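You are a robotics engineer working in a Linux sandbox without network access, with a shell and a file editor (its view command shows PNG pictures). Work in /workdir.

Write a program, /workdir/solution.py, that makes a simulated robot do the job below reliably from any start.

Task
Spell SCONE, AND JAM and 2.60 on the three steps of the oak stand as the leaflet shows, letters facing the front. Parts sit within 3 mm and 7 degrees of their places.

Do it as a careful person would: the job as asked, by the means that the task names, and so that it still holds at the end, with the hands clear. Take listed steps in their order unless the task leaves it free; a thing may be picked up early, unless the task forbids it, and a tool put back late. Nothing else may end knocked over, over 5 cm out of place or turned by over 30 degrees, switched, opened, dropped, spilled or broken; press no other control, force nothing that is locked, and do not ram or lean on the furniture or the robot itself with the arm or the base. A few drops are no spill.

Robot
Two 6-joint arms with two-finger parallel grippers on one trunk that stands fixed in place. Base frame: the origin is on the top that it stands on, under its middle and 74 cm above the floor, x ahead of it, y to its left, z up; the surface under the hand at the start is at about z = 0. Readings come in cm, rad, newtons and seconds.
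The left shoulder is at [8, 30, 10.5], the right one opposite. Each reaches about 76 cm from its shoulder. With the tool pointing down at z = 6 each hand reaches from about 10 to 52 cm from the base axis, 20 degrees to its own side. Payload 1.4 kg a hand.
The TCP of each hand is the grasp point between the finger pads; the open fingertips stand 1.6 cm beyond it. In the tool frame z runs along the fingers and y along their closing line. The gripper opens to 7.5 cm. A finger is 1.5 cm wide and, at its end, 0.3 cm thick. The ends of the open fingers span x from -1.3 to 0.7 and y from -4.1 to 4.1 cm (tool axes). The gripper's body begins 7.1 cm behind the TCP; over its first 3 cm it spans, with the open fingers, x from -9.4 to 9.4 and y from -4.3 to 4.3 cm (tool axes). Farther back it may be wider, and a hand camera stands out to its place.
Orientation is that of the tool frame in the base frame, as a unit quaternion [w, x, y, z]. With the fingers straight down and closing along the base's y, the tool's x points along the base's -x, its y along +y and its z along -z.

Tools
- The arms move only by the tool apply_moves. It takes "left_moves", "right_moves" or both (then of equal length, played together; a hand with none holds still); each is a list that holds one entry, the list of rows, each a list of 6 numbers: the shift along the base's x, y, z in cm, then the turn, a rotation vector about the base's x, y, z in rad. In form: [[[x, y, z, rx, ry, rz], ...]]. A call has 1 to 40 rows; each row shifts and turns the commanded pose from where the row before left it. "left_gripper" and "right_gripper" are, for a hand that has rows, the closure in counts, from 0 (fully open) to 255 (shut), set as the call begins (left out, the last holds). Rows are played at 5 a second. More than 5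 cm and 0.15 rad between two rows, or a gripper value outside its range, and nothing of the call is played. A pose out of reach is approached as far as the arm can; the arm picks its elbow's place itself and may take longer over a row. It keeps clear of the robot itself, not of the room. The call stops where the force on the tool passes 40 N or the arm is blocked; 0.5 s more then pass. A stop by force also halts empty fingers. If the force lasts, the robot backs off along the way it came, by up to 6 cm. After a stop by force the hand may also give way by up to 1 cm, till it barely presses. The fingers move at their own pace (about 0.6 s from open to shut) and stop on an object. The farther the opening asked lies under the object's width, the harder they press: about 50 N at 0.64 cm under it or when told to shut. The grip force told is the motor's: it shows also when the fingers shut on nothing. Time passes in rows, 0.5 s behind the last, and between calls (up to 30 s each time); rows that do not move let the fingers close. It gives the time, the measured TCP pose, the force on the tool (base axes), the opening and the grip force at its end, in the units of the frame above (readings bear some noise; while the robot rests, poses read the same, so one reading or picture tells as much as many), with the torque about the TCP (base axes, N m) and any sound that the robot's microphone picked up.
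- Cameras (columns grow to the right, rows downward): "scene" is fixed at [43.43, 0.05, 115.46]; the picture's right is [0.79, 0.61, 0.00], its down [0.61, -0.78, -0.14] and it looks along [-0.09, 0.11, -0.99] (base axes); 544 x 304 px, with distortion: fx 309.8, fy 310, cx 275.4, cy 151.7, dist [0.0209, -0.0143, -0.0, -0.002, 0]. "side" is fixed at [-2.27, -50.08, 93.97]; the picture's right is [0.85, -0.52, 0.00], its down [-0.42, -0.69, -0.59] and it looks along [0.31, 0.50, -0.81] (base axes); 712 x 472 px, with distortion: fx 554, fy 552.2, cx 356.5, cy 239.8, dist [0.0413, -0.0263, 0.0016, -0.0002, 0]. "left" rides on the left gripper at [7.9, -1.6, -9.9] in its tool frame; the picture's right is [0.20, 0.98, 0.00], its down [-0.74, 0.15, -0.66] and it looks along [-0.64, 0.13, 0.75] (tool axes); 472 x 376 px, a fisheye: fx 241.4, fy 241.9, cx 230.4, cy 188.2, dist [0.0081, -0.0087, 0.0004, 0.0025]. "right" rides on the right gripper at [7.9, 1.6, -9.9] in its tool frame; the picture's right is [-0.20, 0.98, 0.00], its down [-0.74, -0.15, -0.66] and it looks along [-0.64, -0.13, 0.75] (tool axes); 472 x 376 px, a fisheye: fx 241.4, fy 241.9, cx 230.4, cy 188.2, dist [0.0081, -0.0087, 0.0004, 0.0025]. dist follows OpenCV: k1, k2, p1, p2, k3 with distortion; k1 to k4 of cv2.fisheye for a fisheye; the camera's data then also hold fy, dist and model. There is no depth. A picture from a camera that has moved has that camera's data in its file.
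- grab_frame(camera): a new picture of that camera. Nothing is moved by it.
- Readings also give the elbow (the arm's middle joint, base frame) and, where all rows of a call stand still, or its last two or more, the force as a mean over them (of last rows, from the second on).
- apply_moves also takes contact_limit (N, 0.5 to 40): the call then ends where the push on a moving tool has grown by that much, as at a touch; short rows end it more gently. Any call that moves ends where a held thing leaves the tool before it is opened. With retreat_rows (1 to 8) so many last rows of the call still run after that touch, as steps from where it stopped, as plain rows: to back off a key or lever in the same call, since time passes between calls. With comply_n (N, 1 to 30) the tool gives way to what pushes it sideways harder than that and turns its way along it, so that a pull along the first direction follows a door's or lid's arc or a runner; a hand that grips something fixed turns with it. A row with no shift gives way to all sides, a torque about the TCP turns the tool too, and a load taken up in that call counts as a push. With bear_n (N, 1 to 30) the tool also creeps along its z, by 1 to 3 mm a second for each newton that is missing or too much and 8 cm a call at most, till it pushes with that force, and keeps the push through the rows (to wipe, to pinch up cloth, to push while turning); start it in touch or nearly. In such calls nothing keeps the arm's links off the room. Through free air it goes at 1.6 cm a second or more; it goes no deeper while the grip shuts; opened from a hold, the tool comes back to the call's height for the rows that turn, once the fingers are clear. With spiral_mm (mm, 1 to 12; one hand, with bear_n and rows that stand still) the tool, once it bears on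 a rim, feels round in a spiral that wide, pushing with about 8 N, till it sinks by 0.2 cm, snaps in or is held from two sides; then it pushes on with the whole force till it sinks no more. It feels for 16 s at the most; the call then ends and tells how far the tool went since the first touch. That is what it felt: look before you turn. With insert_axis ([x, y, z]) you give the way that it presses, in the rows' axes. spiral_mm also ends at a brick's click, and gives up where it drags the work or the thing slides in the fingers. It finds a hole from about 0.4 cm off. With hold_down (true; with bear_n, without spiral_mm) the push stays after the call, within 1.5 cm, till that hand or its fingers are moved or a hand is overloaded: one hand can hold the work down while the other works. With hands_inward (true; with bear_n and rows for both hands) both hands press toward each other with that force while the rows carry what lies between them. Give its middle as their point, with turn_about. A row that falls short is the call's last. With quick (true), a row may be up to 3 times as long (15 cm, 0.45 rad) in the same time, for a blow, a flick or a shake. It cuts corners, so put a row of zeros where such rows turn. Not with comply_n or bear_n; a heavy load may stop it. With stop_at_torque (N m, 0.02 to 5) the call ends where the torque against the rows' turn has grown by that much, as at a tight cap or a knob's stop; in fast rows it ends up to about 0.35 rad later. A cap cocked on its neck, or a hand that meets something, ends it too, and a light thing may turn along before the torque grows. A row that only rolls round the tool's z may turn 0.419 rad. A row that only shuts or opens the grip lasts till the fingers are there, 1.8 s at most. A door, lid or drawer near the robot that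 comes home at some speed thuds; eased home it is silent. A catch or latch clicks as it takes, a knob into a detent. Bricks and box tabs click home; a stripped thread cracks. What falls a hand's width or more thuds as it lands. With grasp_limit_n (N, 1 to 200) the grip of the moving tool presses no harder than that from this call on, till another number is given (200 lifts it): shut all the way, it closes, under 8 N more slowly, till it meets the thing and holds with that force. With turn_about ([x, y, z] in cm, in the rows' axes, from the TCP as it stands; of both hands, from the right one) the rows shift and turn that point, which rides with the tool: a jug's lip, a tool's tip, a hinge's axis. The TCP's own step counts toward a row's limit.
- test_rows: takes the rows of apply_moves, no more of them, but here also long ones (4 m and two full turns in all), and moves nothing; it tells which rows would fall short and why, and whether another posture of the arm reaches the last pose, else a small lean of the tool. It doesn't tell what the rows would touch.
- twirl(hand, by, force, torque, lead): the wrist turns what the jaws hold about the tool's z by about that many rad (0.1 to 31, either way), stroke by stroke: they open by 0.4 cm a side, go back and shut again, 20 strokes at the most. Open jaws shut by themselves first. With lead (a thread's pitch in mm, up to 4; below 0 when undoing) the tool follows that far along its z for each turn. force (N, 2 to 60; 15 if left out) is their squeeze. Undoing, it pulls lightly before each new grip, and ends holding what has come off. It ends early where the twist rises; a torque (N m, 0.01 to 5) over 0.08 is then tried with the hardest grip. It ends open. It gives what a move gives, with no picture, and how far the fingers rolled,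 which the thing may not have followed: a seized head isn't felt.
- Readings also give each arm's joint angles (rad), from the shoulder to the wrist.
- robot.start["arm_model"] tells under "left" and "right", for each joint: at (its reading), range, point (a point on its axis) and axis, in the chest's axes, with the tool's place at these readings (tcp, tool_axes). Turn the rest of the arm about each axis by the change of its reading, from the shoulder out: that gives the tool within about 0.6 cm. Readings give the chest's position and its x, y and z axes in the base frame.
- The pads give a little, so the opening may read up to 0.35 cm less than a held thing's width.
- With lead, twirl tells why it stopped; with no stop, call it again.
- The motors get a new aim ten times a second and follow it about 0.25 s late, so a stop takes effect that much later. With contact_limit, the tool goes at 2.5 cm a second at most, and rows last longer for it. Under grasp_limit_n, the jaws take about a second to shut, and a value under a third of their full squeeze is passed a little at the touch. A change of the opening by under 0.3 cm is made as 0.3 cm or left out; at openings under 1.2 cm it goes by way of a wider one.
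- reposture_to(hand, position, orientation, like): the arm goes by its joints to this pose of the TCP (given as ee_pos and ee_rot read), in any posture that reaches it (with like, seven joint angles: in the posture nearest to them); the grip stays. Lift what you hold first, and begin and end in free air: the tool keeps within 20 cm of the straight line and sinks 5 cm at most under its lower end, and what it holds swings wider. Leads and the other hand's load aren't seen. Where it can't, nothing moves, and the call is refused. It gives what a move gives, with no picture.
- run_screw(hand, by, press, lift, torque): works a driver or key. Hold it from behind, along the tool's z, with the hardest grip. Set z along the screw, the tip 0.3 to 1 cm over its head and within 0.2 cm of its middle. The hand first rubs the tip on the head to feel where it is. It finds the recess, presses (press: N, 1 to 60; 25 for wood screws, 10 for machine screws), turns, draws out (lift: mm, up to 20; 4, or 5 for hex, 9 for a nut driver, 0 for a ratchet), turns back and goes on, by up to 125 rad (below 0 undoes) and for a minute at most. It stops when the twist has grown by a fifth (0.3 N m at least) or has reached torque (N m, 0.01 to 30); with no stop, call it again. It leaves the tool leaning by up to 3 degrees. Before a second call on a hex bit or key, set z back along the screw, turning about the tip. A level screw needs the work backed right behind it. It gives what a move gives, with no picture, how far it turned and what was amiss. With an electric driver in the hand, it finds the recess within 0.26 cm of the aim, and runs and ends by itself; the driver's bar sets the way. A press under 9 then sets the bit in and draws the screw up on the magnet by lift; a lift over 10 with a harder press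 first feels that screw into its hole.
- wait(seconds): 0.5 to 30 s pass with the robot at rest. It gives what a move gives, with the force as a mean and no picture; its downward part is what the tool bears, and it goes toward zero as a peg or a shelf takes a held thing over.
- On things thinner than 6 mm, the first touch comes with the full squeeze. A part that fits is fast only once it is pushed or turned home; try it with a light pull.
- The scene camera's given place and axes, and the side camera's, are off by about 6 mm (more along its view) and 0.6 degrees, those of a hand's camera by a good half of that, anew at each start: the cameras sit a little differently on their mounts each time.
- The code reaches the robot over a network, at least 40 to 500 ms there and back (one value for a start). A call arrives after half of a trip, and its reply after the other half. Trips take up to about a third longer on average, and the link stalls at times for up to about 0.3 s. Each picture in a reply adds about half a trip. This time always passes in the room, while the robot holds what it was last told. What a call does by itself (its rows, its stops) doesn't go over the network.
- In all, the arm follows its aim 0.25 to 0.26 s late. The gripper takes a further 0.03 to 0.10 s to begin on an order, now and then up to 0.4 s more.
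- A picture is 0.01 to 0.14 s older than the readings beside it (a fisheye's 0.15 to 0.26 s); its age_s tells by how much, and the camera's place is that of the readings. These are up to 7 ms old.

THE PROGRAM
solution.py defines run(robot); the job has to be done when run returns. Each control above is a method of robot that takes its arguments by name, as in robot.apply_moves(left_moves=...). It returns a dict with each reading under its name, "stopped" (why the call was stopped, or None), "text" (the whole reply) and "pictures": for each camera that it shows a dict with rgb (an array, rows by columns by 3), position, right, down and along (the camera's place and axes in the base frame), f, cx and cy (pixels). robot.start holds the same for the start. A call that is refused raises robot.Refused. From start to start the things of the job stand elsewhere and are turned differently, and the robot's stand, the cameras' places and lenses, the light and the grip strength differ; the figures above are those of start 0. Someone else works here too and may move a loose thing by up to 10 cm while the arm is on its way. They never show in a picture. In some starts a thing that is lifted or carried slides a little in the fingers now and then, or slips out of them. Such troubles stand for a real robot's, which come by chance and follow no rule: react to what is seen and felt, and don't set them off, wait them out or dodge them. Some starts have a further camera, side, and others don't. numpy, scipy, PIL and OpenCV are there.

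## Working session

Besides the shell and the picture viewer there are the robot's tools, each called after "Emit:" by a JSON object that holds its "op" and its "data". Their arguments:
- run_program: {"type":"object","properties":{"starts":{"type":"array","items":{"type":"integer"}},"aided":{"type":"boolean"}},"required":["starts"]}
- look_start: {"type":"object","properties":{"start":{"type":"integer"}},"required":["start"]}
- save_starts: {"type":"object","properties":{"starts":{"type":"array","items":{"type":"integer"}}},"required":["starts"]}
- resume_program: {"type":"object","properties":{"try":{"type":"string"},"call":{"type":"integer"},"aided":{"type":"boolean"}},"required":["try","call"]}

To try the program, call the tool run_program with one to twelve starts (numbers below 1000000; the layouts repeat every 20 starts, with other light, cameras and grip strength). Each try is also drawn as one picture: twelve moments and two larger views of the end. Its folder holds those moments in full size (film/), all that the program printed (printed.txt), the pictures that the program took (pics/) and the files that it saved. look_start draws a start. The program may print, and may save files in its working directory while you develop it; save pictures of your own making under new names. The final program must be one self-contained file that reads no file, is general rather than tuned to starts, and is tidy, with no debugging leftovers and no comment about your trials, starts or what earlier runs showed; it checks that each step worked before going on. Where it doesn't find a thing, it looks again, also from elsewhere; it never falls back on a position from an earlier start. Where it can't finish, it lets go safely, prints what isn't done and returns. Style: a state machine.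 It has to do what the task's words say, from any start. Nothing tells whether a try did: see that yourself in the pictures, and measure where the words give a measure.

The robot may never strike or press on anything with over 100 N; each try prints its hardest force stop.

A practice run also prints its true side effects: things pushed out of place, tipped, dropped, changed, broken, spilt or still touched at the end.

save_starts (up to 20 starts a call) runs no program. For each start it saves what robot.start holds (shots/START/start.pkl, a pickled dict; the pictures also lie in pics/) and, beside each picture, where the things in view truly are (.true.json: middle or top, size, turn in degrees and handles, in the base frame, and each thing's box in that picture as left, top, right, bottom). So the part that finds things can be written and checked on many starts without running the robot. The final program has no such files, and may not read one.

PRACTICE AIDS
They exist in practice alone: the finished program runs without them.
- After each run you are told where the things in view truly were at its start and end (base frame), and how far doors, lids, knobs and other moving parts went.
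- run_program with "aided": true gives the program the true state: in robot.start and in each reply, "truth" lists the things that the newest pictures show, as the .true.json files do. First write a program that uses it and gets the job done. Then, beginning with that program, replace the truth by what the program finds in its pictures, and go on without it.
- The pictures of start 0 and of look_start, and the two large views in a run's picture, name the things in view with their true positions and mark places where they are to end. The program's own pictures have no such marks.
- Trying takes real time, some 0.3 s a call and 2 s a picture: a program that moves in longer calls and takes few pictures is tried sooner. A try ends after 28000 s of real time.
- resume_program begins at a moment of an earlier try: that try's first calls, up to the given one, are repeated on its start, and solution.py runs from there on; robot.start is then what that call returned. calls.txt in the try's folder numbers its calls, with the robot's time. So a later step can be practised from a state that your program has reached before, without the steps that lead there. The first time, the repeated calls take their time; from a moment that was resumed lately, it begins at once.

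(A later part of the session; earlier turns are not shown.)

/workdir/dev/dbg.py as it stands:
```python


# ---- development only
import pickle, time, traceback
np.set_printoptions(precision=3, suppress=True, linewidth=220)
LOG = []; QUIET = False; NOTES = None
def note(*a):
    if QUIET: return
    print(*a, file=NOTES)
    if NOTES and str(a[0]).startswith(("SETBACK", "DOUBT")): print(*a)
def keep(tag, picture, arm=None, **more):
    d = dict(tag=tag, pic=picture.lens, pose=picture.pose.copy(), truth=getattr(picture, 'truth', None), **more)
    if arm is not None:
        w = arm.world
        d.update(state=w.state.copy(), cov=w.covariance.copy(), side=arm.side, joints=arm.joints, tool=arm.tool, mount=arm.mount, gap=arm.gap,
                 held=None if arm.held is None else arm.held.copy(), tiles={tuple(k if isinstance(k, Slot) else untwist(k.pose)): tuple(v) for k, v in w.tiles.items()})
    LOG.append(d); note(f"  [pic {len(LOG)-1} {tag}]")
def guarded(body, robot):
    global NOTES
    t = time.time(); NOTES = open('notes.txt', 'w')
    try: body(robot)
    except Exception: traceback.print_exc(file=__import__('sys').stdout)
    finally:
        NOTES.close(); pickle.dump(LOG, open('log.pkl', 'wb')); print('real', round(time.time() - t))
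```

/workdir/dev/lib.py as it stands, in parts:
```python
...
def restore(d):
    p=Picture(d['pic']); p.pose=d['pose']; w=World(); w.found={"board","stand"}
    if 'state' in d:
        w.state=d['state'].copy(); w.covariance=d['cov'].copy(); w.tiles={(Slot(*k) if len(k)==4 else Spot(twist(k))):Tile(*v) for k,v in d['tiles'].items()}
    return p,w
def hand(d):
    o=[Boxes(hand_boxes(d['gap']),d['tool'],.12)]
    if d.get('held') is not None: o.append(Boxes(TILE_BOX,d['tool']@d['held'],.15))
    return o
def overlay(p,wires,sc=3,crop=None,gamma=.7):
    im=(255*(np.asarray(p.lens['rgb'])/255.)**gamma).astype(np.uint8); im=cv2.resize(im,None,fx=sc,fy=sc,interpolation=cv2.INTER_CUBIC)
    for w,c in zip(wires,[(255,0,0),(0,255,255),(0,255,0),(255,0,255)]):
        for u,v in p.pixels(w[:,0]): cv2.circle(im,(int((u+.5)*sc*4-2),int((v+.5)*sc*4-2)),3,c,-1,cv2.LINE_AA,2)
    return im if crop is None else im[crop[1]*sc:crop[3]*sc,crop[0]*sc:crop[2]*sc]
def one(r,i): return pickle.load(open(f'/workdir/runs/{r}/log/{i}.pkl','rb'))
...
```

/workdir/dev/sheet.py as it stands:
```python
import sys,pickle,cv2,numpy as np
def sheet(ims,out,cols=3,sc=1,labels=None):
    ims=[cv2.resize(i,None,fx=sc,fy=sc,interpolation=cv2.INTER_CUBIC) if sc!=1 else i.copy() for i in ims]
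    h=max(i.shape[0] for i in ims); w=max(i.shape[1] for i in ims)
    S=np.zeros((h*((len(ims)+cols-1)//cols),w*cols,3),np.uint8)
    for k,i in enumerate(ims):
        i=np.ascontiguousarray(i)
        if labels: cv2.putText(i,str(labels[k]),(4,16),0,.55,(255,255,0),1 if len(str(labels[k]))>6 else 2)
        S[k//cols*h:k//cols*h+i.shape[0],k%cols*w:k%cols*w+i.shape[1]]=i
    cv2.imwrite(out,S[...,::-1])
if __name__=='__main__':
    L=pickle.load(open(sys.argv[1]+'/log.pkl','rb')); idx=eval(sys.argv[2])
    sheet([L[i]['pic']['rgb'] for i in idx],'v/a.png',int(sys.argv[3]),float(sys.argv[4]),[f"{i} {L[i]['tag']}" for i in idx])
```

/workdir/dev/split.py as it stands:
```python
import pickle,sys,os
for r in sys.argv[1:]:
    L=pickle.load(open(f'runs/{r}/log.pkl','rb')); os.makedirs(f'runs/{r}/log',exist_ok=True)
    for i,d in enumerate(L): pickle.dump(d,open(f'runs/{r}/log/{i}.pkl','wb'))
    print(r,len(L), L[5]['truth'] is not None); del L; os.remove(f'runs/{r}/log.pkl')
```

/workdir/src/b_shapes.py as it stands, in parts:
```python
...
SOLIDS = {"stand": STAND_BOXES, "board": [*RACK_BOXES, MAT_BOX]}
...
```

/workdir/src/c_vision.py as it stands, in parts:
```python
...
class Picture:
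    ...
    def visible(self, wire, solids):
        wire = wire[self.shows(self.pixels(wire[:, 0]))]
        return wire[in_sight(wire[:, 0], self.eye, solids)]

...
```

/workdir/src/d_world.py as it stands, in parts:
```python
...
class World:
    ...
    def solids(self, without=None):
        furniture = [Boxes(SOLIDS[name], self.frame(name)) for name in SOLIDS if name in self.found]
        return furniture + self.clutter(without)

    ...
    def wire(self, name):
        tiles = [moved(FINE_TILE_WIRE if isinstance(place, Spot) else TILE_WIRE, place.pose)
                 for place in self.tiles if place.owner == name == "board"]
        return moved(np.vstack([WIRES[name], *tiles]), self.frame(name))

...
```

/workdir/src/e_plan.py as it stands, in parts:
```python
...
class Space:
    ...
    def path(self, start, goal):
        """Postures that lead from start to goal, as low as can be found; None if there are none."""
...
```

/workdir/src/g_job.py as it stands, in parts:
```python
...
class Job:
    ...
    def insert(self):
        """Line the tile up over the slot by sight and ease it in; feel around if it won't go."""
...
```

Emit:
{"op": "run_program", "data": {"starts": [300,301,302,303,305,306,308,309,210,311,312,316], "aided": true}}

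```text
start 300: the program ran to its end; ended at 366 s after 147 calls; force stops 0; side effects: special s on the floor; picture: runs/022_start300/film.png
truly, at the start (base frame, cm): oak letter stand middle [34.6, -4.0, 10.8], turned -171.0 degrees; letter a tile middle [45.2, 36.1, 3.8], turned -90.0 degrees; letter a tile middle [45.2, 29.9, 3.8], turned -90.0 degrees; letter c tile middle [45.2, 23.7, 3.8], turned -90.0 degrees; letter d tile middle [36.7, 36.1, 3.8], turned -90.0 degrees; letter e tile middle [36.7, 29.9, 3.8], turned -90.0 degrees; letter j tile middle [36.7, 23.7, 3.8], turned -90.0 degrees; letter m tile middle [28.2, 36.1, 3.8], turned -90.0 degrees; letter n tile middle [28.2, 29.9, 3.8], turned -90.0 degrees; letter n tile middle [28.2, 23.7, 3.8], turned -90.0 degrees; letter o tile middle [45.1, -21.9, 3.8], turned -90.0 degrees; letter s tile middle [45.1, -34.3, 3.8], turned -90.0 degrees; figure nought tile middle [36.6, -28.1, 3.8], turned -90.0 degrees; figure two tile middle [36.6, -34.3, 3.8], turned -90.0 degrees; figure six tile middle [28.1, -34.3, 3.8], turned -90.0 degrees; letter r tile middle [45.1, -28.1, 3.8], turned -90.0 degrees
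truly, at the end (base frame, cm): oak letter stand middle [34.6, -4.0, 10.8], turned -171.0 degrees; letter a tile middle [45.2, 36.1, 3.8], turned -90.0 degrees; letter a tile middle [45.2, 29.9, 3.8], turned -90.0 degrees; letter c tile middle [45.2, 23.7, 3.8], turned -90.0 degrees; letter d tile middle [36.7, 36.1, 3.8], turned -90.0 degrees; letter e tile middle [37.4, 8.6, 2.3], turned 165.0 degrees; letter j tile middle [30.8, -4.1, 8.8], turned -171.0 degrees; letter m tile middle [31.9, 11.0, 1.4], turned 129.0 degrees; letter n tile middle [28.2, 29.9, 3.8], turned -90.0 degrees; letter n tile middle [28.2, 23.7, 3.8], turned -90.0 degrees; letter o tile middle [38.8, 9.4, 1.4], turned 149.0 degrees; letter s tile middle [84.9, -12.4, -72.4], turned -150.0 degrees; figure nought tile middle [40.6, -9.1, 12.8], turned 68.0 degrees; figure two tile middle [36.6, -34.3, 3.8], turned -90.0 degrees; figure six tile middle [41.8, -23.0, 2.6], turned -168.0 degrees; letter tile board middle [36.7, 0.9, 1.1], turned -90.0 degrees
real 525
6 episodes

start 301: the program ran to its end; ended at 848 s after 322 calls; force stops 0; side effects: none; picture: runs/022_start301/film.png
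truly, at the start (base frame, cm): oak letter stand middle [34.0, 0.0, 10.8], turned -90.0 degrees; letter a tile middle [45.0, 35.2, 3.8], turned -90.0 degrees; letter a tile middle [45.0, 29.0, 3.8], turned -90.0 degrees; letter c tile middle [45.0, 22.8, 3.8], turned -90.0 degrees; letter d tile middle [36.5, 35.2, 3.8], turned -90.0 degrees; letter e tile middle [36.5, 29.0, 3.8], turned -90.0 degrees; letter j tile middle [36.5, 22.8, 3.8], turned -90.0 degrees; letter m tile middle [28.0, 35.2, 3.8], turned -90.0 degrees; letter n tile middle [28.0, 29.0, 3.8], turned -90.0 degrees; letter n tile middle [28.0, 22.8, 3.8], turned -90.0 degrees; letter o tile middle [45.0, -22.8, 3.8], turned -90.0 degrees; letter s tile middle [45.0, -35.2, 3.8], turned -90.0 degrees; figure nought tile middle [36.5, -29.0, 3.8], turned -90.0 degrees; figure two tile middle [36.5, -35.2, 3.8], turned -90.0 degrees; figure six tile middle [28.0, -35.2, 3.8], turned -90.0 degrees; letter r tile middle [45.0, -29.0, 3.8], turned -90.0 degrees
truly, at the end (base frame, cm): oak letter stand middle [34.0, 0.0, 10.8], turned -90.0 degrees; letter a tile middle [45.0, 35.2, 3.8], turned -90.0 degrees; letter a tile middle [45.0, 29.0, 3.8], turned -90.0 degrees; letter c tile middle [45.0, 22.8, 3.8], turned -90.0 degrees; letter d tile middle [33.5, 3.9, 8.8], turned -90.0 degrees; letter e tile middle [36.4, 28.2, 3.5], turned -90.0 degrees; letter j tile middle [36.5, 22.8, 3.8], turned -90.0 degrees; letter m tile middle [34.1, 28.7, 2.6], turned 176.0 degrees; letter n tile middle [28.0, 29.0, 3.8], turned -90.0 degrees; letter n tile middle [28.0, 22.8, 3.8], turned -90.0 degrees; letter o tile middle [45.0, -22.8, 3.8], turned -90.0 degrees; letter s tile middle [36.8, -39.7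, 2.0], turned 90.0 degrees; figure nought tile middle [16.6, -15.1, 2.8], turned -107.0 degrees; figure two tile middle [35.9, -33.7, 5.0], turned -92.0 degrees; figure six tile middle [29.3, -2.5, 4.0], turned 0.0 degrees; figure four tile middle [28.0, -22.8, 3.8], turned -90.0 degrees
solution.py:490: RuntimeWarning: covariance is not symmetric positive-semidefinite.
  guesses = RANDOM.multivariate_normal(np.zeros(6), covariance, tries)
solution.py:732: RuntimeWarning: invalid value encountered in scalar power
  blur = picture.focal[0] * np.trace(doubt[3:, 3:]) ** 0.5 / np.linalg.norm(
Traceback (most recent call last):
  File "solution.py", line 2053, in guarded
    try: body(robot)
         ~~~~^^^^^^^
  File "solution.py", line 2124, in <lambda>
    guarded(lambda r: DataJob(r).run(), robot)
                      ~~~~~~~~~~~~~~^^
  File "solution.py", line 1582, in run
    state = state()
  File "solution.py", line 1841, in gather
    self.expect_tile(arm.glance(), source.place)
                     ~~~~~~~~~~^^
  File "solution.py", line 1479, in glance
    picture.placed = any([self.register(picture, name) for name in names])
                          ~~~~~~~~~~~~~^^^^^^^^^^^^^^^
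  File "solution.py", line 1463, in register
    return self.world.register(picture, self.camera, name, self.in_the_way()) >= GOOD_SHARE
           ~~~~~~~~~~~~~~~~~~~^^^^^^^^^^^^^^^^^^^^^^^^^^^^^^^^^^^^^^^^^^^^^^^
  File "solution.py", line 734, in register
    fit = picture.match(wire, middle, doubt, int(min(3 + blur ** 2 / 6, 90)),
                                             ~~~^^^^^^^^^^^^^^^^^^^^^^^^^^^^
ValueError: cannot convert float NaN to integer
real 1329
6 episodes

start 302: the program ran to its end; ended at 258 s after 114 calls; force stops 0; side effects: none; picture: runs/022_start302/film.png
truly, at the start (base frame, cm): oak letter stand middle [33.7, 1.3, 10.8], turned -91.0 degrees; letter a tile middle [45.1, 36.3, 3.8], turned -91.0 degrees; letter a tile middle [45.0, 30.1, 3.8], turned -91.0 degrees; letter c tile middle [44.9, 23.9, 3.8], turned -91.0 degrees; letter d tile middle [36.6, 36.4, 3.8], turned -91.0 degrees; letter e tile middle [36.5, 30.2, 3.8], turned -91.0 degrees; letter j tile middle [36.4, 24.0, 3.8], turned -91.0 degrees; letter m tile middle [28.1, 36.5, 3.8], turned -91.0 degrees; letter n tile middle [28.0, 30.3, 3.8], turned -91.0 degrees; letter n tile middle [27.9, 24.1, 3.8], turned -91.0 degrees; letter o tile middle [44.3, -21.7, 3.8], turned -91.0 degrees; letter s tile middle [44.2, -34.1, 3.8], turned -91.0 degrees; figure nought tile middle [35.8, -27.8, 3.8], turned -91.0 degrees; figure two tile middle [35.7, -34.0, 3.8], turned -91.0 degrees; figure six tile middle [27.2, -33.8, 3.8], turned -91.0 degrees; letter r tile middle [44.3, -27.9, 3.8], turned -91.0 degrees
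truly, at the end (base frame, cm): oak letter stand middle [33.7, 1.3, 10.8], turned -91.0 degrees; letter a tile middle [45.1, 36.3, 3.8], turned -91.0 degrees; letter a tile middle [45.0, 30.1, 3.8], turned -91.0 degrees; letter c tile middle [44.9, 23.9, 3.8], turned -91.0 degrees; letter d tile middle [36.6, 36.4, 3.8], turned -91.0 degrees; letter e tile middle [36.5, 30.2, 3.8], turned -91.0 degrees; letter j tile middle [24.3, 5.1, 2.5], turned -1.0 degrees; letter m tile middle [27.6, -11.4, 4.0], turned -90.0 degrees; letter n tile middle [28.0, 30.3, 3.8], turned -91.0 degrees; letter n tile middle [27.9, 24.1, 3.8], turned -91.0 degrees; letter o tile middle [44.3, -21.7, 3.8], turned -91.0 degrees; letter s tile middle [44.2, -34.1, 3.8], turned -91.0 degrees; figure nought tile middle [23.4, -16.7, 1.4], turned -43.0 degrees; figure two tile middle [35.7, -34.0, 3.8], turned -91.0 degrees; figure six tile middle [27.2, -33.8, 3.8], turned -91.0 degrees; figure five tile middle [27.3, -27.6, 3.8], turned -91.0 degrees
Setback in take: the board isn't where it was
Setback in take: the board isn't where it was
Setback in carry: the stand isn't where it was
Setback in take: the board isn't where it was
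Setback in carry: the stand isn't where it was
Not done: the M of the middle step isn't in its place.
Not done: the C of the top step isn't in its place.
Not done: the 2 of the bottom step isn't in its place.
Not done: the O of the top step isn't in its place.
Not done: the E of the top step isn't in its place.
Not done: the 6 of the bottom step isn't in its place.
real 393
2 episodes

start 303: the program ran to its end; ended at 354 s after 158 calls; force stops 0; side effects: none; picture: runs/022_start303/film.png
truly, at the start (base frame, cm): oak letter stand middle [30.4, -1.6, 10.8], turned -20.0 degrees; letter a tile middle [40.0, 30.2, 3.8], turned -90.0 degrees; letter a tile middle [40.0, 24.0, 3.8], turned -90.0 degrees; letter c tile middle [40.0, 17.8, 3.8], turned -90.0 degrees; letter d tile middle [31.5, 30.2, 3.8], turned -90.0 degrees; letter e tile middle [31.5, 24.0, 3.8], turned -90.0 degrees; letter j tile middle [31.5, 17.8, 3.8], turned -90.0 degrees; letter m tile middle [23.0, 30.2, 3.8], turned -90.0 degrees; letter n tile middle [23.0, 24.0, 3.8], turned -90.0 degrees; letter n tile middle [23.0, 17.8, 3.8], turned -90.0 degrees; letter o tile middle [40.0, -27.8, 3.8], turned -90.0 degrees; letter s tile middle [40.0, -40.2, 3.8], turned -90.0 degrees; figure nought tile middle [31.5, -34.0, 3.8], turned -90.0 degrees; figure two tile middle [31.5, -40.2, 3.8], turned -90.0 degrees; figure six tile middle [23.0, -40.2, 3.8], turned -90.0 degrees; letter r tile middle [40.0, -34.0, 3.8], turned -90.0 degrees
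truly, at the end (base frame, cm): oak letter stand middle [30.4, -1.6, 10.8], turned -20.0 degrees; letter a tile middle [40.0, 30.2, 3.8], turned -90.0 degrees; letter a tile middle [40.0, 24.0, 3.8], turned -90.0 degrees; letter c tile middle [42.5, 6.2, 1.4], turned 25.0 degrees; letter d tile middle [31.5, 30.2, 3.8], turned -90.0 degrees; letter e tile middle [33.6, 27.1, 2.1], turned -180.0 degrees; letter j tile middle [32.2, -12.8, 2.9], turned -33.0 degrees; letter m tile middle [35.7, -3.9, 9.0], turned 72.0 degrees; letter n tile middle [23.0, 24.0, 3.8], turned -90.0 degrees; letter n tile middle [23.0, 17.8, 3.8], turned -90.0 degrees; letter o tile middle [40.0, -27.8, 3.8], turned -90.0 degrees; letter s tile middle [42.4, -39.3, 2.3], turned -117.0 degrees; figure nought tile middle [31.5, -34.0, 3.8], turned -90.0 degrees; figure two tile middle [36.3, -27.7, 2.6], turned 8.0 degrees; figure six tile middle [28.4, -7.1, 5.0], turned -20.0 degrees; letter r tile middle [40.0, -34.0, 3.8], turned -90.0 degrees
Setback in choose: no hand can get at the tile O
real 500
7 episodes

start 305: the program ran to its end; ended at 422 s after 181 calls; force stops 0; side effects: none; picture: runs/022_start305/film.png
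truly, at the start (base frame, cm): oak letter stand middle [35.8, 5.1, 10.8], turned -175.0 degrees; letter a tile middle [45.0, 35.2, 3.8], turned -90.0 degrees; letter a tile middle [45.0, 29.0, 3.8], turned -90.0 degrees; letter c tile middle [45.0, 22.8, 3.8], turned -90.0 degrees; letter d tile middle [36.5, 35.2, 3.8], turned -90.0 degrees; letter e tile middle [36.5, 29.0, 3.8], turned -90.0 degrees; letter j tile middle [36.5, 22.8, 3.8], turned -90.0 degrees; letter m tile middle [28.0, 35.2, 3.8], turned -90.0 degrees; letter n tile middle [28.0, 29.0, 3.8], turned -90.0 degrees; letter n tile middle [28.0, 22.8, 3.8], turned -90.0 degrees; letter o tile middle [45.0, -22.8, 3.8], turned -90.0 degrees; letter s tile middle [45.0, -35.2, 3.8], turned -90.0 degrees; figure nought tile middle [36.5, -29.0, 3.8], turned -90.0 degrees; figure two tile middle [36.5, -35.2, 3.8], turned -90.0 degrees; figure six tile middle [28.0, -35.2, 3.8], turned -90.0 degrees; letter r tile middle [45.0, -29.0, 3.8], turned -90.0 degrees
truly, at the end (base frame, cm): oak letter stand middle [35.8, 5.1, 10.8], turned -175.0 degrees; letter a tile middle [45.0, 35.2, 3.8], turned -90.0 degrees; letter a tile middle [45.0, 29.0, 3.8], turned -90.0 degrees; letter c tile middle [40.4, 17.2, 1.4], turned -47.0 degrees; letter d tile middle [36.5, 35.2, 3.8], turned -90.0 degrees; letter e tile middle [41.4, 26.6, 2.1], turned -92.0 degrees; letter j tile middle [32.0, 5.2, 8.8], turned -175.0 degrees; letter m tile middle [31.2, 33.0, 1.4], turned 175.0 degrees; letter n tile middle [28.0, 29.0, 3.8], turned -90.0 degrees; letter n tile middle [28.0, 22.8, 3.8], turned -90.0 degrees; letter o tile middle [37.7, -24.9, 3.7], turned 85.0 degrees; letter s tile middle [45.0, -35.2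, 3.8], turned -90.0 degrees; figure nought tile middle [44.1, -15.0, 1.4], turned -20.0 degrees; figure two tile middle [34.1, -7.7, 1.4], turned 53.0 degrees; figure six tile middle [35.3, 10.8, 5.0], turned -175.0 degrees; letter tile board middle [36.5, 0.0, 1.1], turned -90.0 degrees
real 583
8 episodes

start 306: the program ran to its end; ended at 312 s after 147 calls; force stops 0; side effects: none; picture: runs/022_start306/film.png
truly, at the start (base frame, cm): oak letter stand middle [34.0, -2.0, 10.8], turned -54.0 degrees; letter a tile middle [45.0, 35.2, 3.8], turned -90.0 degrees; letter a tile middle [45.0, 29.0, 3.8], turned -90.0 degrees; letter c tile middle [45.0, 22.8, 3.8], turned -90.0 degrees; letter d tile middle [36.5, 35.2, 3.8], turned -90.0 degrees; letter e tile middle [36.5, 29.0, 3.8], turned -90.0 degrees; letter j tile middle [36.5, 22.8, 3.8], turned -90.0 degrees; letter m tile middle [28.0, 35.2, 3.8], turned -90.0 degrees; letter n tile middle [28.0, 29.0, 3.8], turned -90.0 degrees; letter n tile middle [28.0, 22.8, 3.8], turned -90.0 degrees; letter o tile middle [45.0, -22.8, 3.8], turned -90.0 degrees; letter s tile middle [45.0, -35.2, 3.8], turned -90.0 degrees; figure nought tile middle [36.5, -29.0, 3.8], turned -90.0 degrees; figure two tile middle [36.5, -35.2, 3.8], turned -90.0 degrees; figure six tile middle [28.0, -35.2, 3.8], turned -90.0 degrees; letter r tile middle [45.0, -29.0, 3.8], turned -90.0 degrees
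truly, at the end (base frame, cm): oak letter stand middle [34.0, -2.0, 10.8], turned -54.0 degrees; letter a tile middle [45.0, 35.2, 3.8], turned -90.0 degrees; letter a tile middle [45.0, 29.0, 3.8], turned -90.0 degrees; letter c tile middle [34.4, 18.4, 2.0], turned -122.0 degrees; letter d tile middle [33.1, -4.3, 7.8], turned 25.0 degrees; letter e tile middle [42.3, -5.5, 12.6], turned -54.0 degrees; letter j tile middle [36.4, 22.8, 3.8], turned -90.0 degrees; letter m tile middle [28.0, 35.2, 3.8], turned -90.0 degrees; letter n tile middle [28.0, 29.0, 3.8], turned -90.0 degrees; letter n tile middle [28.0, 22.8, 3.8], turned -90.0 degrees; letter o tile middle [22.7, 3.9, 5.0], turned -54.0 degrees; letter s tile middle [24.9, 0.8, 5.0], turned -54.0 degrees; figure nought tile middle [31.3, -20.3, 2.6], turned -176.0 degrees; figure two tile middle [36.5, -35.2, 3.8], turned -90.0 degrees; figure six tile middle [28.0, -35.2, 3.8], turned -90.0 degrees; letter tile board middle [36.5, 0.0, 1.1], turned -90.0 degrees
real 488
6 episodes

start 308: the program ran to its end; ended at 362 s after 179 calls; force stops 0; side effects: none; picture: runs/022_start308/film.png
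truly, at the start (base frame, cm): oak letter stand middle [38.2, 3.3, 10.8], turned 100.0 degrees; letter a tile middle [45.0, 35.2, 3.8], turned -90.0 degrees; letter a tile middle [45.0, 29.0, 3.8], turned -90.0 degrees; letter c tile middle [45.0, 22.8, 3.8], turned -90.0 degrees; letter d tile middle [36.5, 35.2, 3.8], turned -90.0 degrees; letter e tile middle [36.5, 29.0, 3.8], turned -90.0 degrees; letter j tile middle [36.5, 22.8, 3.8], turned -90.0 degrees; letter m tile middle [28.0, 35.2, 3.8], turned -90.0 degrees; letter n tile middle [28.0, 29.0, 3.8], turned -90.0 degrees; letter n tile middle [28.0, 22.8, 3.8], turned -90.0 degrees; letter o tile middle [45.0, -22.8, 3.8], turned -90.0 degrees; letter s tile middle [45.0, -35.2, 3.8], turned -90.0 degrees; figure nought tile middle [36.5, -29.0, 3.8], turned -90.0 degrees; figure two tile middle [36.5, -35.2, 3.8], turned -90.0 degrees; figure six tile middle [28.0, -35.2, 3.8], turned -90.0 degrees; letter r tile middle [45.0, -29.0, 3.8], turned -90.0 degrees
truly, at the end (base frame, cm): oak letter stand middle [38.2, 3.3, 10.8], turned 100.0 degrees; letter a tile middle [45.0, 35.2, 3.8], turned -90.0 degrees; letter a tile middle [45.0, 29.0, 3.8], turned -90.0 degrees; letter c tile middle [45.0, 22.9, 3.8], turned -89.0 degrees; letter d tile middle [43.7, 12.2, 4.0], turned 26.0 degrees; letter e tile middle [41.2, 25.0, 1.4], turned -162.0 degrees; letter j tile middle [46.8, 18.8, 2.1], turned 97.0 degrees; letter m tile middle [25.2, 34.5, 2.1], turned -92.0 degrees; letter n tile middle [28.0, 29.0, 3.8], turned -90.0 degrees; letter n tile middle [28.0, 22.8, 3.8], turned -90.0 degrees; letter o tile middle [33.6, 2.5, 12.6], turned 100.0 degrees; letter s tile middle [34.6, -36.7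, 2.4], turned -125.0 degrees; figure nought tile middle [36.5, -29.0, 3.8], turned -90.0 degrees; figure two tile middle [46.0, -41.0, 2.6], turned 43.0 degrees; figure six tile middle [48.9, -13.1, 1.4], turned -44.0 degrees; letter stand leaflet middle [63.0, 29.9, 13.3], turned -89.0 degrees
real 527
8 episodes

start 309: the program ran to its end; ended at 421 s after 171 calls; force stops 0; side effects: none; picture: runs/022_start309/film.png
truly, at the start (base frame, cm): oak letter stand middle [29.0, 10.0, 10.8], turned -90.0 degrees; letter a tile middle [40.0, 45.2, 3.8], turned -90.0 degrees; letter a tile middle [40.0, 39.0, 3.8], turned -90.0 degrees; letter c tile middle [40.0, 32.8, 3.8], turned -90.0 degrees; letter d tile middle [31.5, 45.2, 3.8], turned -90.0 degrees; letter e tile middle [31.5, 39.0, 3.8], turned -90.0 degrees; letter j tile middle [31.5, 32.8, 3.8], turned -90.0 degrees; letter m tile middle [23.0, 45.2, 3.8], turned -90.0 degrees; letter n tile middle [23.0, 39.0, 3.8], turned -90.0 degrees; letter n tile middle [23.0, 32.8, 3.8], turned -90.0 degrees; letter o tile middle [40.0, -12.8, 3.8], turned -90.0 degrees; letter s tile middle [40.0, -25.2, 3.8], turned -90.0 degrees; figure nought tile middle [31.5, -19.0, 3.8], turned -90.0 degrees; figure two tile middle [31.5, -25.2, 3.8], turned -90.0 degrees; figure six tile middle [23.0, -25.2, 3.8], turned -90.0 degrees; letter r tile middle [40.0, -19.0, 3.8], turned -90.0 degrees
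truly, at the end (base frame, cm): oak letter stand middle [29.0, 10.0, 10.8], turned -90.0 degrees; letter a tile middle [40.0, 45.2, 3.8], turned -90.0 degrees; letter a tile middle [40.0, 39.0, 3.8], turned -90.0 degrees; letter c tile middle [32.2, 18.9, 11.6], turned 1.0 degrees; letter d tile middle [25.1, 49.3, 2.2], turned 125.0 degrees; letter e tile middle [29.8, 7.9, 9.0], turned 176.0 degrees; letter j tile middle [31.5, 32.8, 3.8], turned -90.0 degrees; letter m tile middle [19.0, 34.7, 2.6], turned -8.0 degrees; letter n tile middle [23.0, 39.0, 3.8], turned -90.0 degrees; letter n tile middle [23.0, 32.8, 3.8], turned -90.0 degrees; letter o tile middle [37.7, -11.5, 3.8], turned -87.0 degrees; letter s tile middle [39.9, -25.2, 3.8], turned -90.0 degrees; figure nought tile middle [26.2, -17.3, 2.1], turned -82.0 degrees; figure two tile middle [36.7, -25.6, 2.1], turned -90.0 degrees; figure six tile middle [25.1, -28.3, 2.6], turned 8.0 degrees; letter tile board middle [31.5, 10.0, 1.1], turned -90.0 degrees
real 564
8 episodes

start 210: the program ran to its end; ended at 283 s after 138 calls; force stops 0; side effects: none; picture: runs/022_start210/film.png
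truly, at the start (base frame, cm): oak letter stand middle [34.6, 3.3, 10.8], turned -177.0 degrees; letter a tile middle [45.0, 45.2, 3.8], turned -90.0 degrees; letter a tile middle [45.0, 39.0, 3.8], turned -90.0 degrees; letter c tile middle [45.0, 32.8, 3.8], turned -90.0 degrees; letter d tile middle [36.5, 45.2, 3.8], turned -90.0 degrees; letter e tile middle [36.5, 39.0, 3.8], turned -90.0 degrees; letter j tile middle [36.5, 32.8, 3.8], turned -90.0 degrees; letter m tile middle [28.0, 45.2, 3.8], turned -90.0 degrees; letter n tile middle [28.0, 39.0, 3.8], turned -90.0 degrees; letter n tile middle [28.0, 32.8, 3.8], turned -90.0 degrees; letter o tile middle [45.0, -12.8, 3.8], turned -90.0 degrees; letter s tile middle [45.0, -25.2, 3.8], turned -90.0 degrees; figure nought tile middle [36.5, -19.0, 3.8], turned -90.0 degrees; figure two tile middle [36.5, -25.2, 3.8], turned -90.0 degrees; figure six tile middle [28.0, -25.2, 3.8], turned -90.0 degrees; letter r tile middle [45.0, -19.0, 3.8], turned -90.0 degrees
truly, at the end (base frame, cm): oak letter stand middle [34.6, 3.3, 10.8], turned -177.0 degrees; letter a tile middle [45.0, 45.2, 3.8], turned -90.0 degrees; letter a tile middle [45.0, 39.0, 3.8], turned -90.0 degrees; letter c tile middle [44.0, 18.6, 2.6], turned 13.0 degrees; letter d tile middle [33.3, 35.4, 2.6], turned 15.0 degrees; letter e tile middle [36.5, 39.0, 3.8], turned -90.0 degrees; letter j tile middle [33.2, 7.7, 6.4], turned -163.0 degrees; letter m tile middle [36.5, 15.4, 2.6], turned 175.0 degrees; letter n tile middle [28.0, 39.0, 3.8], turned -90.0 degrees; letter n tile middle [28.0, 32.8, 3.8], turned -90.0 degrees; letter o tile middle [49.2, -10.4, 2.0], turned 124.0 degrees; letter s tile middle [59.7, -9.1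, 0.4], turned -61.0 degrees; figure nought tile middle [36.5, -19.0, 3.8], turned -90.0 degrees; figure two tile middle [36.5, -25.2, 3.8], turned -90.0 degrees; figure six tile middle [28.0, -25.2, 3.8], turned -90.0 degrees; letter tile board middle [36.5, 10.0, 1.1], turned -90.0 degrees
real 409
6 episodes

start 311: the program ran to its end; ended at 425 s after 195 calls; force stops 1, the hardest at 45 N; side effects: none; picture: runs/022_start311/film.png
truly, at the start (base frame, cm): oak letter stand middle [33.4, 6.1, 10.8], turned -91.0 degrees; letter a tile middle [45.0, 41.1, 3.8], turned -91.0 degrees; letter a tile middle [44.9, 34.9, 3.8], turned -91.0 degrees; letter c tile middle [44.8, 28.7, 3.8], turned -91.0 degrees; letter d tile middle [36.5, 41.2, 3.8], turned -91.0 degrees; letter e tile middle [36.4, 35.0, 3.8], turned -91.0 degrees; letter j tile middle [36.3, 28.8, 3.8], turned -91.0 degrees; letter m tile middle [28.0, 41.4, 3.8], turned -91.0 degrees; letter n tile middle [27.9, 35.2, 3.8], turned -91.0 degrees; letter n tile middle [27.8, 29.0, 3.8], turned -91.0 degrees; letter o tile middle [43.9, -16.9, 3.8], turned -91.0 degrees; letter s tile middle [43.7, -29.3, 3.8], turned -91.0 degrees; figure nought tile middle [35.3, -22.9, 3.8], turned -91.0 degrees; figure two tile middle [35.2, -29.1, 3.8], turned -91.0 degrees; figure six tile middle [26.7, -29.0, 3.8], turned -91.0 degrees; letter r tile middle [43.8, -23.1, 3.8], turned -91.0 degrees
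truly, at the end (base frame, cm): oak letter stand middle [31.9, 5.3, 10.8], turned -87.0 degrees; letter a tile middle [45.0, 41.0, 3.8], turned -91.0 degrees; letter a tile middle [44.9, 34.8, 3.8], turned -91.0 degrees; letter c tile middle [39.3, 28.9, 1.4], turned 179.0 degrees; letter d tile middle [36.5, 41.2, 3.8], turned -91.0 degrees; letter e tile middle [42.1, 38.7, 2.2], turned 33.0 degrees; letter j tile middle [36.0, 28.9, 3.8], turned -91.0 degrees; letter m tile middle [25.4, 8.2, 4.0], turned 15.0 degrees; letter n tile middle [27.9, 35.2, 3.8], turned -91.0 degrees; letter n tile middle [27.8, 29.0, 3.8], turned -91.0 degrees; letter o tile middle [46.2, -12.1, 2.6], turned 179.0 degrees; letter s tile middle [45.6, -33.0, 2.6], turned 0.0 degrees; figure nought tile middle [26.3, 1.2, 5.0], turned -87.0 degrees; figure two tile middle [19.6, 1.2, 1.0], turned -1.0 degrees; figure six tile middle [30.1, -30.8, 1.4], turned -176.0 degrees; letter r tile middle [43.8, -23.1, 3.8], turned -91.0 degrees
real 606
8 episodes

start 312: the program ran to its end; ended at 324 s after 137 calls; force stops 0; side effects: none; picture: runs/022_start312/film.png
truly, at the start (base frame, cm): oak letter stand middle [32.9, 1.4, 10.8], turned -81.0 degrees; letter a tile middle [45.0, 36.0, 3.8], turned -90.0 degrees; letter a tile middle [45.0, 29.8, 3.8], turned -90.0 degrees; letter c tile middle [45.0, 23.6, 3.8], turned -90.0 degrees; letter d tile middle [36.5, 36.0, 3.8], turned -90.0 degrees; letter e tile middle [36.5, 29.8, 3.8], turned -90.0 degrees; letter j tile middle [36.5, 23.6, 3.8], turned -90.0 degrees; letter m tile middle [28.0, 36.0, 3.8], turned -90.0 degrees; letter n tile middle [28.0, 29.8, 3.8], turned -90.0 degrees; letter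 n tile middle [28.0, 23.6, 3.8], turned -90.0 degrees; letter o tile middle [45.0, -22.0, 3.8], turned -90.0 degrees; letter s tile middle [44.9, -34.4, 3.8], turned -90.0 degrees; figure nought tile middle [36.5, -28.2, 3.8], turned -90.0 degrees; figure two tile middle [36.4, -34.4, 3.8], turned -90.0 degrees; figure six tile middle [27.9, -34.4, 3.8], turned -90.0 degrees; letter r tile middle [45.0, -28.2, 3.8], turned -90.0 degrees
truly, at the end (base frame, cm): oak letter stand middle [32.9, 1.4, 10.8], turned -81.0 degrees; letter a tile middle [45.0, 36.0, 3.8], turned -90.0 degrees; letter a tile middle [45.0, 29.8, 3.8], turned -90.0 degrees; letter c tile middle [45.0, 23.6, 3.8], turned -90.0 degrees; letter d tile middle [30.9, 17.4, 3.8], turned -78.0 degrees; letter e tile middle [31.9, 26.4, 2.6], turned 1.0 degrees; letter j tile middle [36.5, 23.6, 3.8], turned -90.0 degrees; letter m tile middle [17.6, 17.1, 0.4], turned -99.0 degrees; letter n tile middle [28.0, 29.8, 3.8], turned -90.0 degrees; letter n tile middle [28.0, 23.6, 3.8], turned -90.0 degrees; letter o tile middle [39.9, -18.0, 1.4], turned -10.0 degrees; letter s tile middle [27.3, 0.4, 5.0], turned -80.0 degrees; figure nought tile middle [36.5, -28.2, 3.8], turned -90.0 degrees; figure two tile middle [28.8, -8.1, 5.1], turned 78.0 degrees; figure six tile middle [27.9, -34.4, 3.8], turned -90.0 degrees; letter tile board middle [36.5, 0.8, 1.1], turned -90.0 degrees
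real 466
6 episodes

start 316: the program ran to its end; ended at 421 s after 209 calls; force stops 0; side effects: none; picture: runs/022_start316/film.png
truly, at the start (base frame, cm): oak letter stand middle [33.0, 4.6, 10.8], turned -91.0 degrees; letter a tile middle [44.9, 39.5, 3.8], turned -91.0 degrees; letter a tile middle [44.7, 33.3, 3.8], turned -91.0 degrees; letter c tile middle [44.6, 27.1, 3.8], turned -91.0 degrees; letter d tile middle [36.4, 39.7, 3.8], turned -91.0 degrees; letter e tile middle [36.2, 33.5, 3.8], turned -91.0 degrees; letter j tile middle [36.1, 27.3, 3.8], turned -91.0 degrees; letter m tile middle [27.9, 40.0, 3.8], turned -91.0 degrees; letter n tile middle [27.7, 33.8, 3.8], turned -91.0 degrees; letter n tile middle [27.6, 27.6, 3.8], turned -91.0 degrees; letter o tile middle [43.4, -18.5, 3.8], turned -91.0 degrees; letter s tile middle [43.1, -30.9, 3.8], turned -91.0 degrees; figure nought tile middle [34.8, -24.4, 3.8], turned -91.0 degrees; figure two tile middle [34.6, -30.6, 3.8], turned -91.0 degrees; figure six tile middle [26.1, -30.4, 3.8], turned -91.0 degrees; letter r tile middle [43.2, -24.7, 3.8], turned -91.0 degrees
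truly, at the end (base frame, cm): oak letter stand middle [33.0, 4.6, 10.8], turned -91.0 degrees; letter a tile middle [44.9, 39.5, 3.8], turned -91.0 degrees; letter a tile middle [44.7, 33.3, 3.8], turned -91.0 degrees; letter c tile middle [30.1, 27.1, 2.1], turned -1.0 degrees; letter d tile middle [32.6, 8.5, 8.8], turned -91.0 degrees; letter e tile middle [37.5, -3.1, 12.6], turned -91.0 degrees; letter j tile middle [33.5, 26.1, 3.8], turned -83.0 degrees; letter m tile middle [27.6, 15.4, 4.9], turned -91.0 degrees; letter n tile middle [27.7, 33.8, 3.8], turned -91.0 degrees; letter n tile middle [27.6, 27.6, 3.8], turned -91.0 degrees; letter o tile middle [19.8, -3.0, 1.3], turned -106.0 degrees; letter s tile middle [37.9, 12.1, 12.6], turned -92.0 degrees; figure nought tile middle [32.7, -19.7, 2.1], turned -1.0 degrees; figure two tile middle [34.6, -30.6, 3.8], turned -91.0 degrees; figure six tile middle [26.1, -30.4, 3.8], turned -91.0 degrees; letter tile board middle [35.5, 4.5, 1.1], turned -91.0 degrees
Setback in survey: the left hand can't make out its racks
real 615
8 episodes
```

```bash
cd /workdir; for r in runs/022*; do python3 dev/split.py ${r#runs/} >/dev/null; done; grep -E "share=|mount|coarse|^STATE|setback|pic " runs/022_start302/notes.txt | cut -c1-110 | head -70
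```

```text
left mount 0.69 [ 0.001  0.001 -0.     0.053 -0.211 -0.183]
right mount 0.77 [ 0.004  0.003 -0.002  0.161  0.135 -0.575]
STATE locate
coarse 0.7659928452631254 0.6058610927605239
  [pic 0 over]
coarse 0.7988122622958307 0.5919215487004376
   stand n=491 share=0.88 blur=36.9 [-0.039 -0.039  0.001 -0.253  0.251  1.329]
   board n=284 share=0.57 blur=10.2 [ 0.002 -0.001 -0.038  1.186  1.66   0.088]
STATE survey
   board n=993 share=0.48 blur=5.1 [-0.01  -0.005 -0.002 -0.014 -0.346  0.027]
  [pic 1 board]
   stand n=527 share=0.58 blur=0.6 [ 0.004 -0.002 -0.001  0.028  0.002 -0.221]
   board n=556 share=0.40 blur=3.4 [-0.006 -0.001 -0.005 -0.175 -0.869  0.015]
  [pic 2 board]
   board n=556 share=0.40 blur=3.5 [-0.002 -0.002 -0.002 -0.154 -0.719 -0.004]
  [pic 3 board]
   board n=552 share=0.67 blur=4.2 [ 0.01   0.002  0.005 -0.447 -2.073  0.037]
  [pic 4 board]
   stand n=274 share=0.53 blur=0.7 [ 0.001  0.    -0.001  0.012 -0.051 -0.051]
   board n=489 share=0.71 blur=3.4 [ 0.005  0.004  0.001 -0.052  0.486 -0.463]
  [pic 5 board]
   board n=1126 share=0.61 blur=21.7 [ 0.004  0.002  0.006 -3.56  -0.365 -0.08 ]
  [pic 6 board]
   stand n=599 share=0.55 blur=0.6 [ 0.001 -0.001 -0.001 -0.021 -0.056 -0.019]
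   board n=593 share=0.68 blur=3.8 [-0.003 -0.003 -0.005  0.082 -0.337  0.32 ]
  [pic 7 board]
   stand n=536 share=0.56 blur=0.5 [ 0.002  0.001  0.    -0.043 -0.005  0.071]
   board n=554 share=0.71 blur=3.2 [-0.008 -0.001 -0.002  0.054 -0.404  0.162]
  [pic 8 board]
   stand n=465 share=0.58 blur=0.5 [ 0.005 -0.002  0.002 -0.055 -0.459  0.091]
STATE choose
STATE take
   board n=375 share=0.32 blur=7.2 [ 0.005 -0.018 -0.001  0.112 -0.372 -0.648]
  [pic 9 board]
   board n=375 share=0.33 blur=7.2 [ 0.005 -0.019 -0.002  0.107 -0.523 -0.642]
  [pic 10 board]
setback: the board isn't where it was
STATE regroup
STATE locate
coarse 0.7641001224030942 0.6127339488989425
  [pic 11 over]
coarse 0.7427437462955883 0.6450135145226493
   stand n=560 share=0.80 blur=33.7 [-0.014  0.006  0.     0.055  0.136  0.19 ]
   board n=380 share=0.62 blur=7.4 [-0.004 -0.004 -0.037  1.543 -0.466  0.101]
STATE choose
STATE take
   board n=389 share=0.27 blur=7.5 [ 0.009 -0.033 -0.01  -0.026 -0.021  0.354]
  [pic 12 board]
   board n=389 share=0.27 blur=7.5 [ 0.008 -0.033 -0.01  -0.028 -0.018  0.358]
  [pic 13 board]
setback: the board isn't where it was
STATE regroup
STATE locate
coarse 0.7654928744115643 0.615555256807569
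  [pic 14 over]
coarse 0.7406738887000381 0.3402733129939395
   stand n=576 share=0.80 blur=33.6 [ 0.015  0.022  0.     0.213 -0.147 -1.037]
   board n=340 share=0.68 blur=6.6 [ 0.001 -0.002 -0.043  2.285 -3.323 -0.081]
STATE choose
STATE take
   board n=439 share=0.70 blur=6.3 [ 0.009 -0.006 -0.001 -0.167  0.035 -1.54 ]
  [pic 15 board]
   board n=341 share=0.59 blur=6.7 [ 0.004 -0.    -0.006  0.128 -0.233 -0.513]
  [pic 16 glance]
STATE carry
   stand n=247 share=0.20 blur=8.3 [ 0.017 -0.006 -0.006 -1.427 -0.925 -0.739]
  [pic 17 stand]
   stand n=246 share=0.23 blur=8.3 [ 0.007  0.001 -0.003 -1.544 -1.729 -1.188]
  [pic 18 stand]
setback: the stand isn't where it was
```

```bash
cd /workdir; grep -E "share=|mount|coarse|^STATE|setback|pic " runs/022_start316/notes.txt | cut -c1-110 | head -60
```

```text
left mount 0.70 [ 0.003  0.    -0.002 -0.542  0.463  0.554]
right mount 0.77 [-0.005 -0.001  0.    -0.245 -0.088 -0.093]
STATE locate
coarse 0.6655492891658713 0.745743858622779
  [pic 0 over]
coarse 0.817109609350185 0.5878823902579479
   stand n=490 share=0.90 blur=37.3 [ 0.008  0.044  0.     0.278 -0.05  -0.879]
   board n=225 share=0.55 blur=10.1 [ 0.004 -0.003 -0.06   1.545  1.647  0.096]
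STATE survey
   board n=1006 share=0.50 blur=5.3 [-0.    -0.007  0.004 -0.075  0.216 -0.102]
  [pic 1 board]
   stand n=554 share=0.92 blur=0.6 [ 0.001  0.002  0.    -0.041 -0.065 -0.002]
   board n=577 share=0.37 blur=3.3 [ 0.004 -0.001  0.002 -0.068  0.17   0.113]
  [pic 2 board]
   board n=577 share=0.38 blur=3.3 [ 0.004  0.     0.002 -0.089  0.127  0.053]
  [pic 3 board]
   board n=566 share=0.41 blur=4.1 [-0.001  0.004 -0.006 -0.216 -0.102  0.04 ]
  [pic 4 board]
   board n=566 share=0.40 blur=4.1 [-0.003  0.004 -0.008 -0.221 -0.121  0.045]
  [pic 5 board]
   board n=522 share=0.42 blur=5.3 [ 0.006  0.005 -0.    -0.281  0.098  0.088]
  [pic 6 board]
   stand n=41 share=0.65 blur=0.6 [ 0.003 -0.001 -0.001 -0.022  0.01  -0.075]
   board n=437 share=0.39 blur=3.2 [-0.001 -0.002 -0.005  0.064 -0.078 -0.005]
  [pic 7 board]
   board n=437 share=0.40 blur=3.3 [-0.001 -0.002 -0.005  0.074 -0.077 -0.031]
  [pic 8 board]
   board n=579 share=0.46 blur=4.5 [-0.001 -0.    -0.001  0.05  -0.043  0.09 ]
  [pic 9 board]
   stand n=591 share=0.90 blur=0.5 [ 0.001 -0.     0.     0.053 -0.012 -0.104]
setback: the left hand can't make out its racks
STATE locate
coarse 0.6589053818145502 0.7895801451968568
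  [pic 10 over]
coarse 0.8391087669848345 0.566964802672153
   stand n=543 share=0.91 blur=31.6 [-0.003  0.004  0.     0.036  0.019  0.05 ]
   board n=316 share=0.73 blur=11.1 [ 0.    -0.001 -0.006  1.05  -1.329 -0.008]
STATE survey
   board n=1080 share=0.77 blur=3.9 [-0.002 -0.001 -0.006  0.01   0.009 -0.008]
  [pic 11 board]
   stand n=568 share=0.92 blur=0.5 [ 0.    -0.     0.    -0.007 -0.015 -0.013]
   board n=578 share=0.76 blur=3.1 [ 0.003  0.     0.001 -0.051  0.073  0.041]
  [pic 12 board]
   stand n=513 share=0.91 blur=0.5 [ 0.001  0.     0.001  0.06   0.02  -0.042]
   board n=1069 share=0.53 blur=20.8 [ 0.004 -0.011  0.054 -0.538 -0.427  0.133]
  [pic 13 board]
   stand n=589 share=0.58 blur=0.4 [-0.001 -0.002 -0.     0.032 -0.02  -0.112]
   board n=574 share=0.58 blur=3.4 [ 0.009 -0.002  0.003  0.171  0.743  0.047]
  [pic 14 board]
   stand n=486 share=0.80 blur=0.6 [-0.009  0.    -0.003  0.117  0.156 -0.282]
STATE choose
STATE take
   board n=578 share=0.75 blur=5.8 [-0.003 -0.    -0.001 -0.026 -0.23   0.131]
  [pic 15 board]
   board n=528 share=0.68 blur=4.7 [-0.001 -0.     0.002  0.053  0.032  0.049]
  [pic 16 glance]
STATE carry
   stand n=234 share=0.75 blur=7.6 [-0.016  0.005  0.001  0.147  0.069  0.449]
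  [pic 17 stand]
STATE insert
```

```bash
cd /workdir; export OMP_NUM_THREADS=1; cat > /tmp/v2.py <<'E'
import sys; sys.path.insert(0,'dev')
from lib import *
ims=[];lab=[]
for r,i in eval(sys.argv[1]):
    d=one(r,i); p,w=restore(d)
    ws=[p.visible(w.wire(n),w.solids()+hand(d)) for n in SOLIDS]
    ims.append(overlay(p,ws,2,(0,0,472,280),.9)); lab.append(f"{r} {i}")
sheet(ims,'v/a.png',2,1,lab)
E
cp /tmp/v2.py dev/v_wire.py; python3 dev/v_wire.py "[('022_start302',1),('022_start302',9),('022_start316',1),('022_start316',2)]"; for r in runs/02[12]*; do echo $r $(grep -A3 -m1 "pic 0 over" $r/notes.txt | grep -E "share" | awk '{print $1,$2,$3}') "| board" $(grep "   board n" $r/notes.txt | sed 's/.*share=//' | awk '{print $1}' | sort -n | awk '{a[NR]=$1} END{print a[1],a[2],a[int(NR*.1)+1],a[int(NR/2)]}') "| stand" $(grep "   stand n" $r/notes.txt | sed 's/.*share=//' | awk '{print $1}' | sort -n | awk '{a[NR]=$1} END{print a[1],a[2],a[int(NR*.1)+1],a[int(NR/2)]}'); done
```

```text
runs/021_start204 stand n=537 share=0.92 board n=765 share=0.61 | board 0.58 0.61 0.62 0.72 | stand 0.61 0.62 0.63 0.69
runs/021_start207 stand n=475 share=0.83 board n=337 share=0.68 | board 0.47 0.50 0.57 0.68 | stand 0.54 0.54 0.62 0.70
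runs/021_start210 stand n=508 share=0.92 | board 0.17 0.18 0.40 0.65 | stand 0.42 0.46 0.54 0.67
runs/021_start213 stand n=529 share=0.91 board n=324 share=0.69 | board 0.28 0.29 0.38 0.57 | stand 0.52 0.54 0.59 0.67
runs/021_start214 stand n=546 share=0.83 board n=344 share=0.70 | board 0.64 0.65 0.66 0.72 | stand 0.54 0.55 0.58 0.73
runs/021_start215 stand n=513 share=0.89 board n=331 share=0.64 | board 0.64 0.64 0.65 0.71 | stand 0.57 0.58 0.62 0.67
runs/021_start217 stand n=508 share=0.83 board n=365 share=0.42 | board 0.42 0.50 0.63 0.72 | stand 0.08 0.16 0.37 0.65
runs/021_start219 stand n=513 share=0.91 board n=308 share=0.66 | board 0.63 0.65 0.66 0.73 | stand 0.58 0.60 0.62 0.70
runs/022_start210 stand n=506 share=0.92 | board 0.40 0.54 0.57 0.70 | stand 0.54 0.63 0.68 0.82
runs/022_start300 stand n=489 share=0.88 board n=302 share=0.62 | board 0.46 0.50 0.57 0.66 | stand 0.58 0.59 0.68 0.78
runs/022_start301 stand n=511 share=0.92 board n=324 share=0.65 | board 0.43 0.48 0.51 0.61 | stand 0.52 0.60 0.69 0.79
runs/022_start302 stand n=491 share=0.88 board n=284 share=0.57 | board 0.26 0.27 0.31 0.60 | stand 0.17 0.17 0.20 0.71
runs/022_start303 stand n=535 share=0.77 board n=355 share=0.69 | board 0.61 0.61 0.65 0.71 | stand 0.57 0.58 0.60 0.77
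runs/022_start305 stand n=569 share=0.82 board n=318 share=0.71 | board 0.51 0.51 0.62 0.71 | stand 0.56 0.60 0.64 0.78
runs/022_start306 stand n=571 share=0.75 board n=304 share=0.68 | board 0.58 0.59 0.64 0.71 | stand 0.51 0.61 0.66 0.75
runs/022_start308 stand n=284 share=0.76 board n=362 share=0.64 | board 0.61 0.61 0.65 0.71 | stand 0.47 0.57 0.66 0.75
runs/022_start309 stand n=533 share=0.88 board n=775 share=0.62 | board 0.46 0.55 0.58 0.67 | stand 0.63 0.63 0.64 0.77
runs/022_start311 stand n=528 share=0.89 board n=739 share=0.43 | board 0.00 0.10 0.23 0.58 | stand 0.15 0.20 0.25 0.64
runs/022_start312 stand n=503 share=0.79 board n=274 share=0.70 | board 0.48 0.58 0.62 0.69 | stand 0.64 0.68 0.70 0.78
runs/022_start316 stand n=490 share=0.90 board n=225 share=0.55 | board 0.37 0.38 0.42 0.69 | stand 0.58 0.63 0.65 0.75
```

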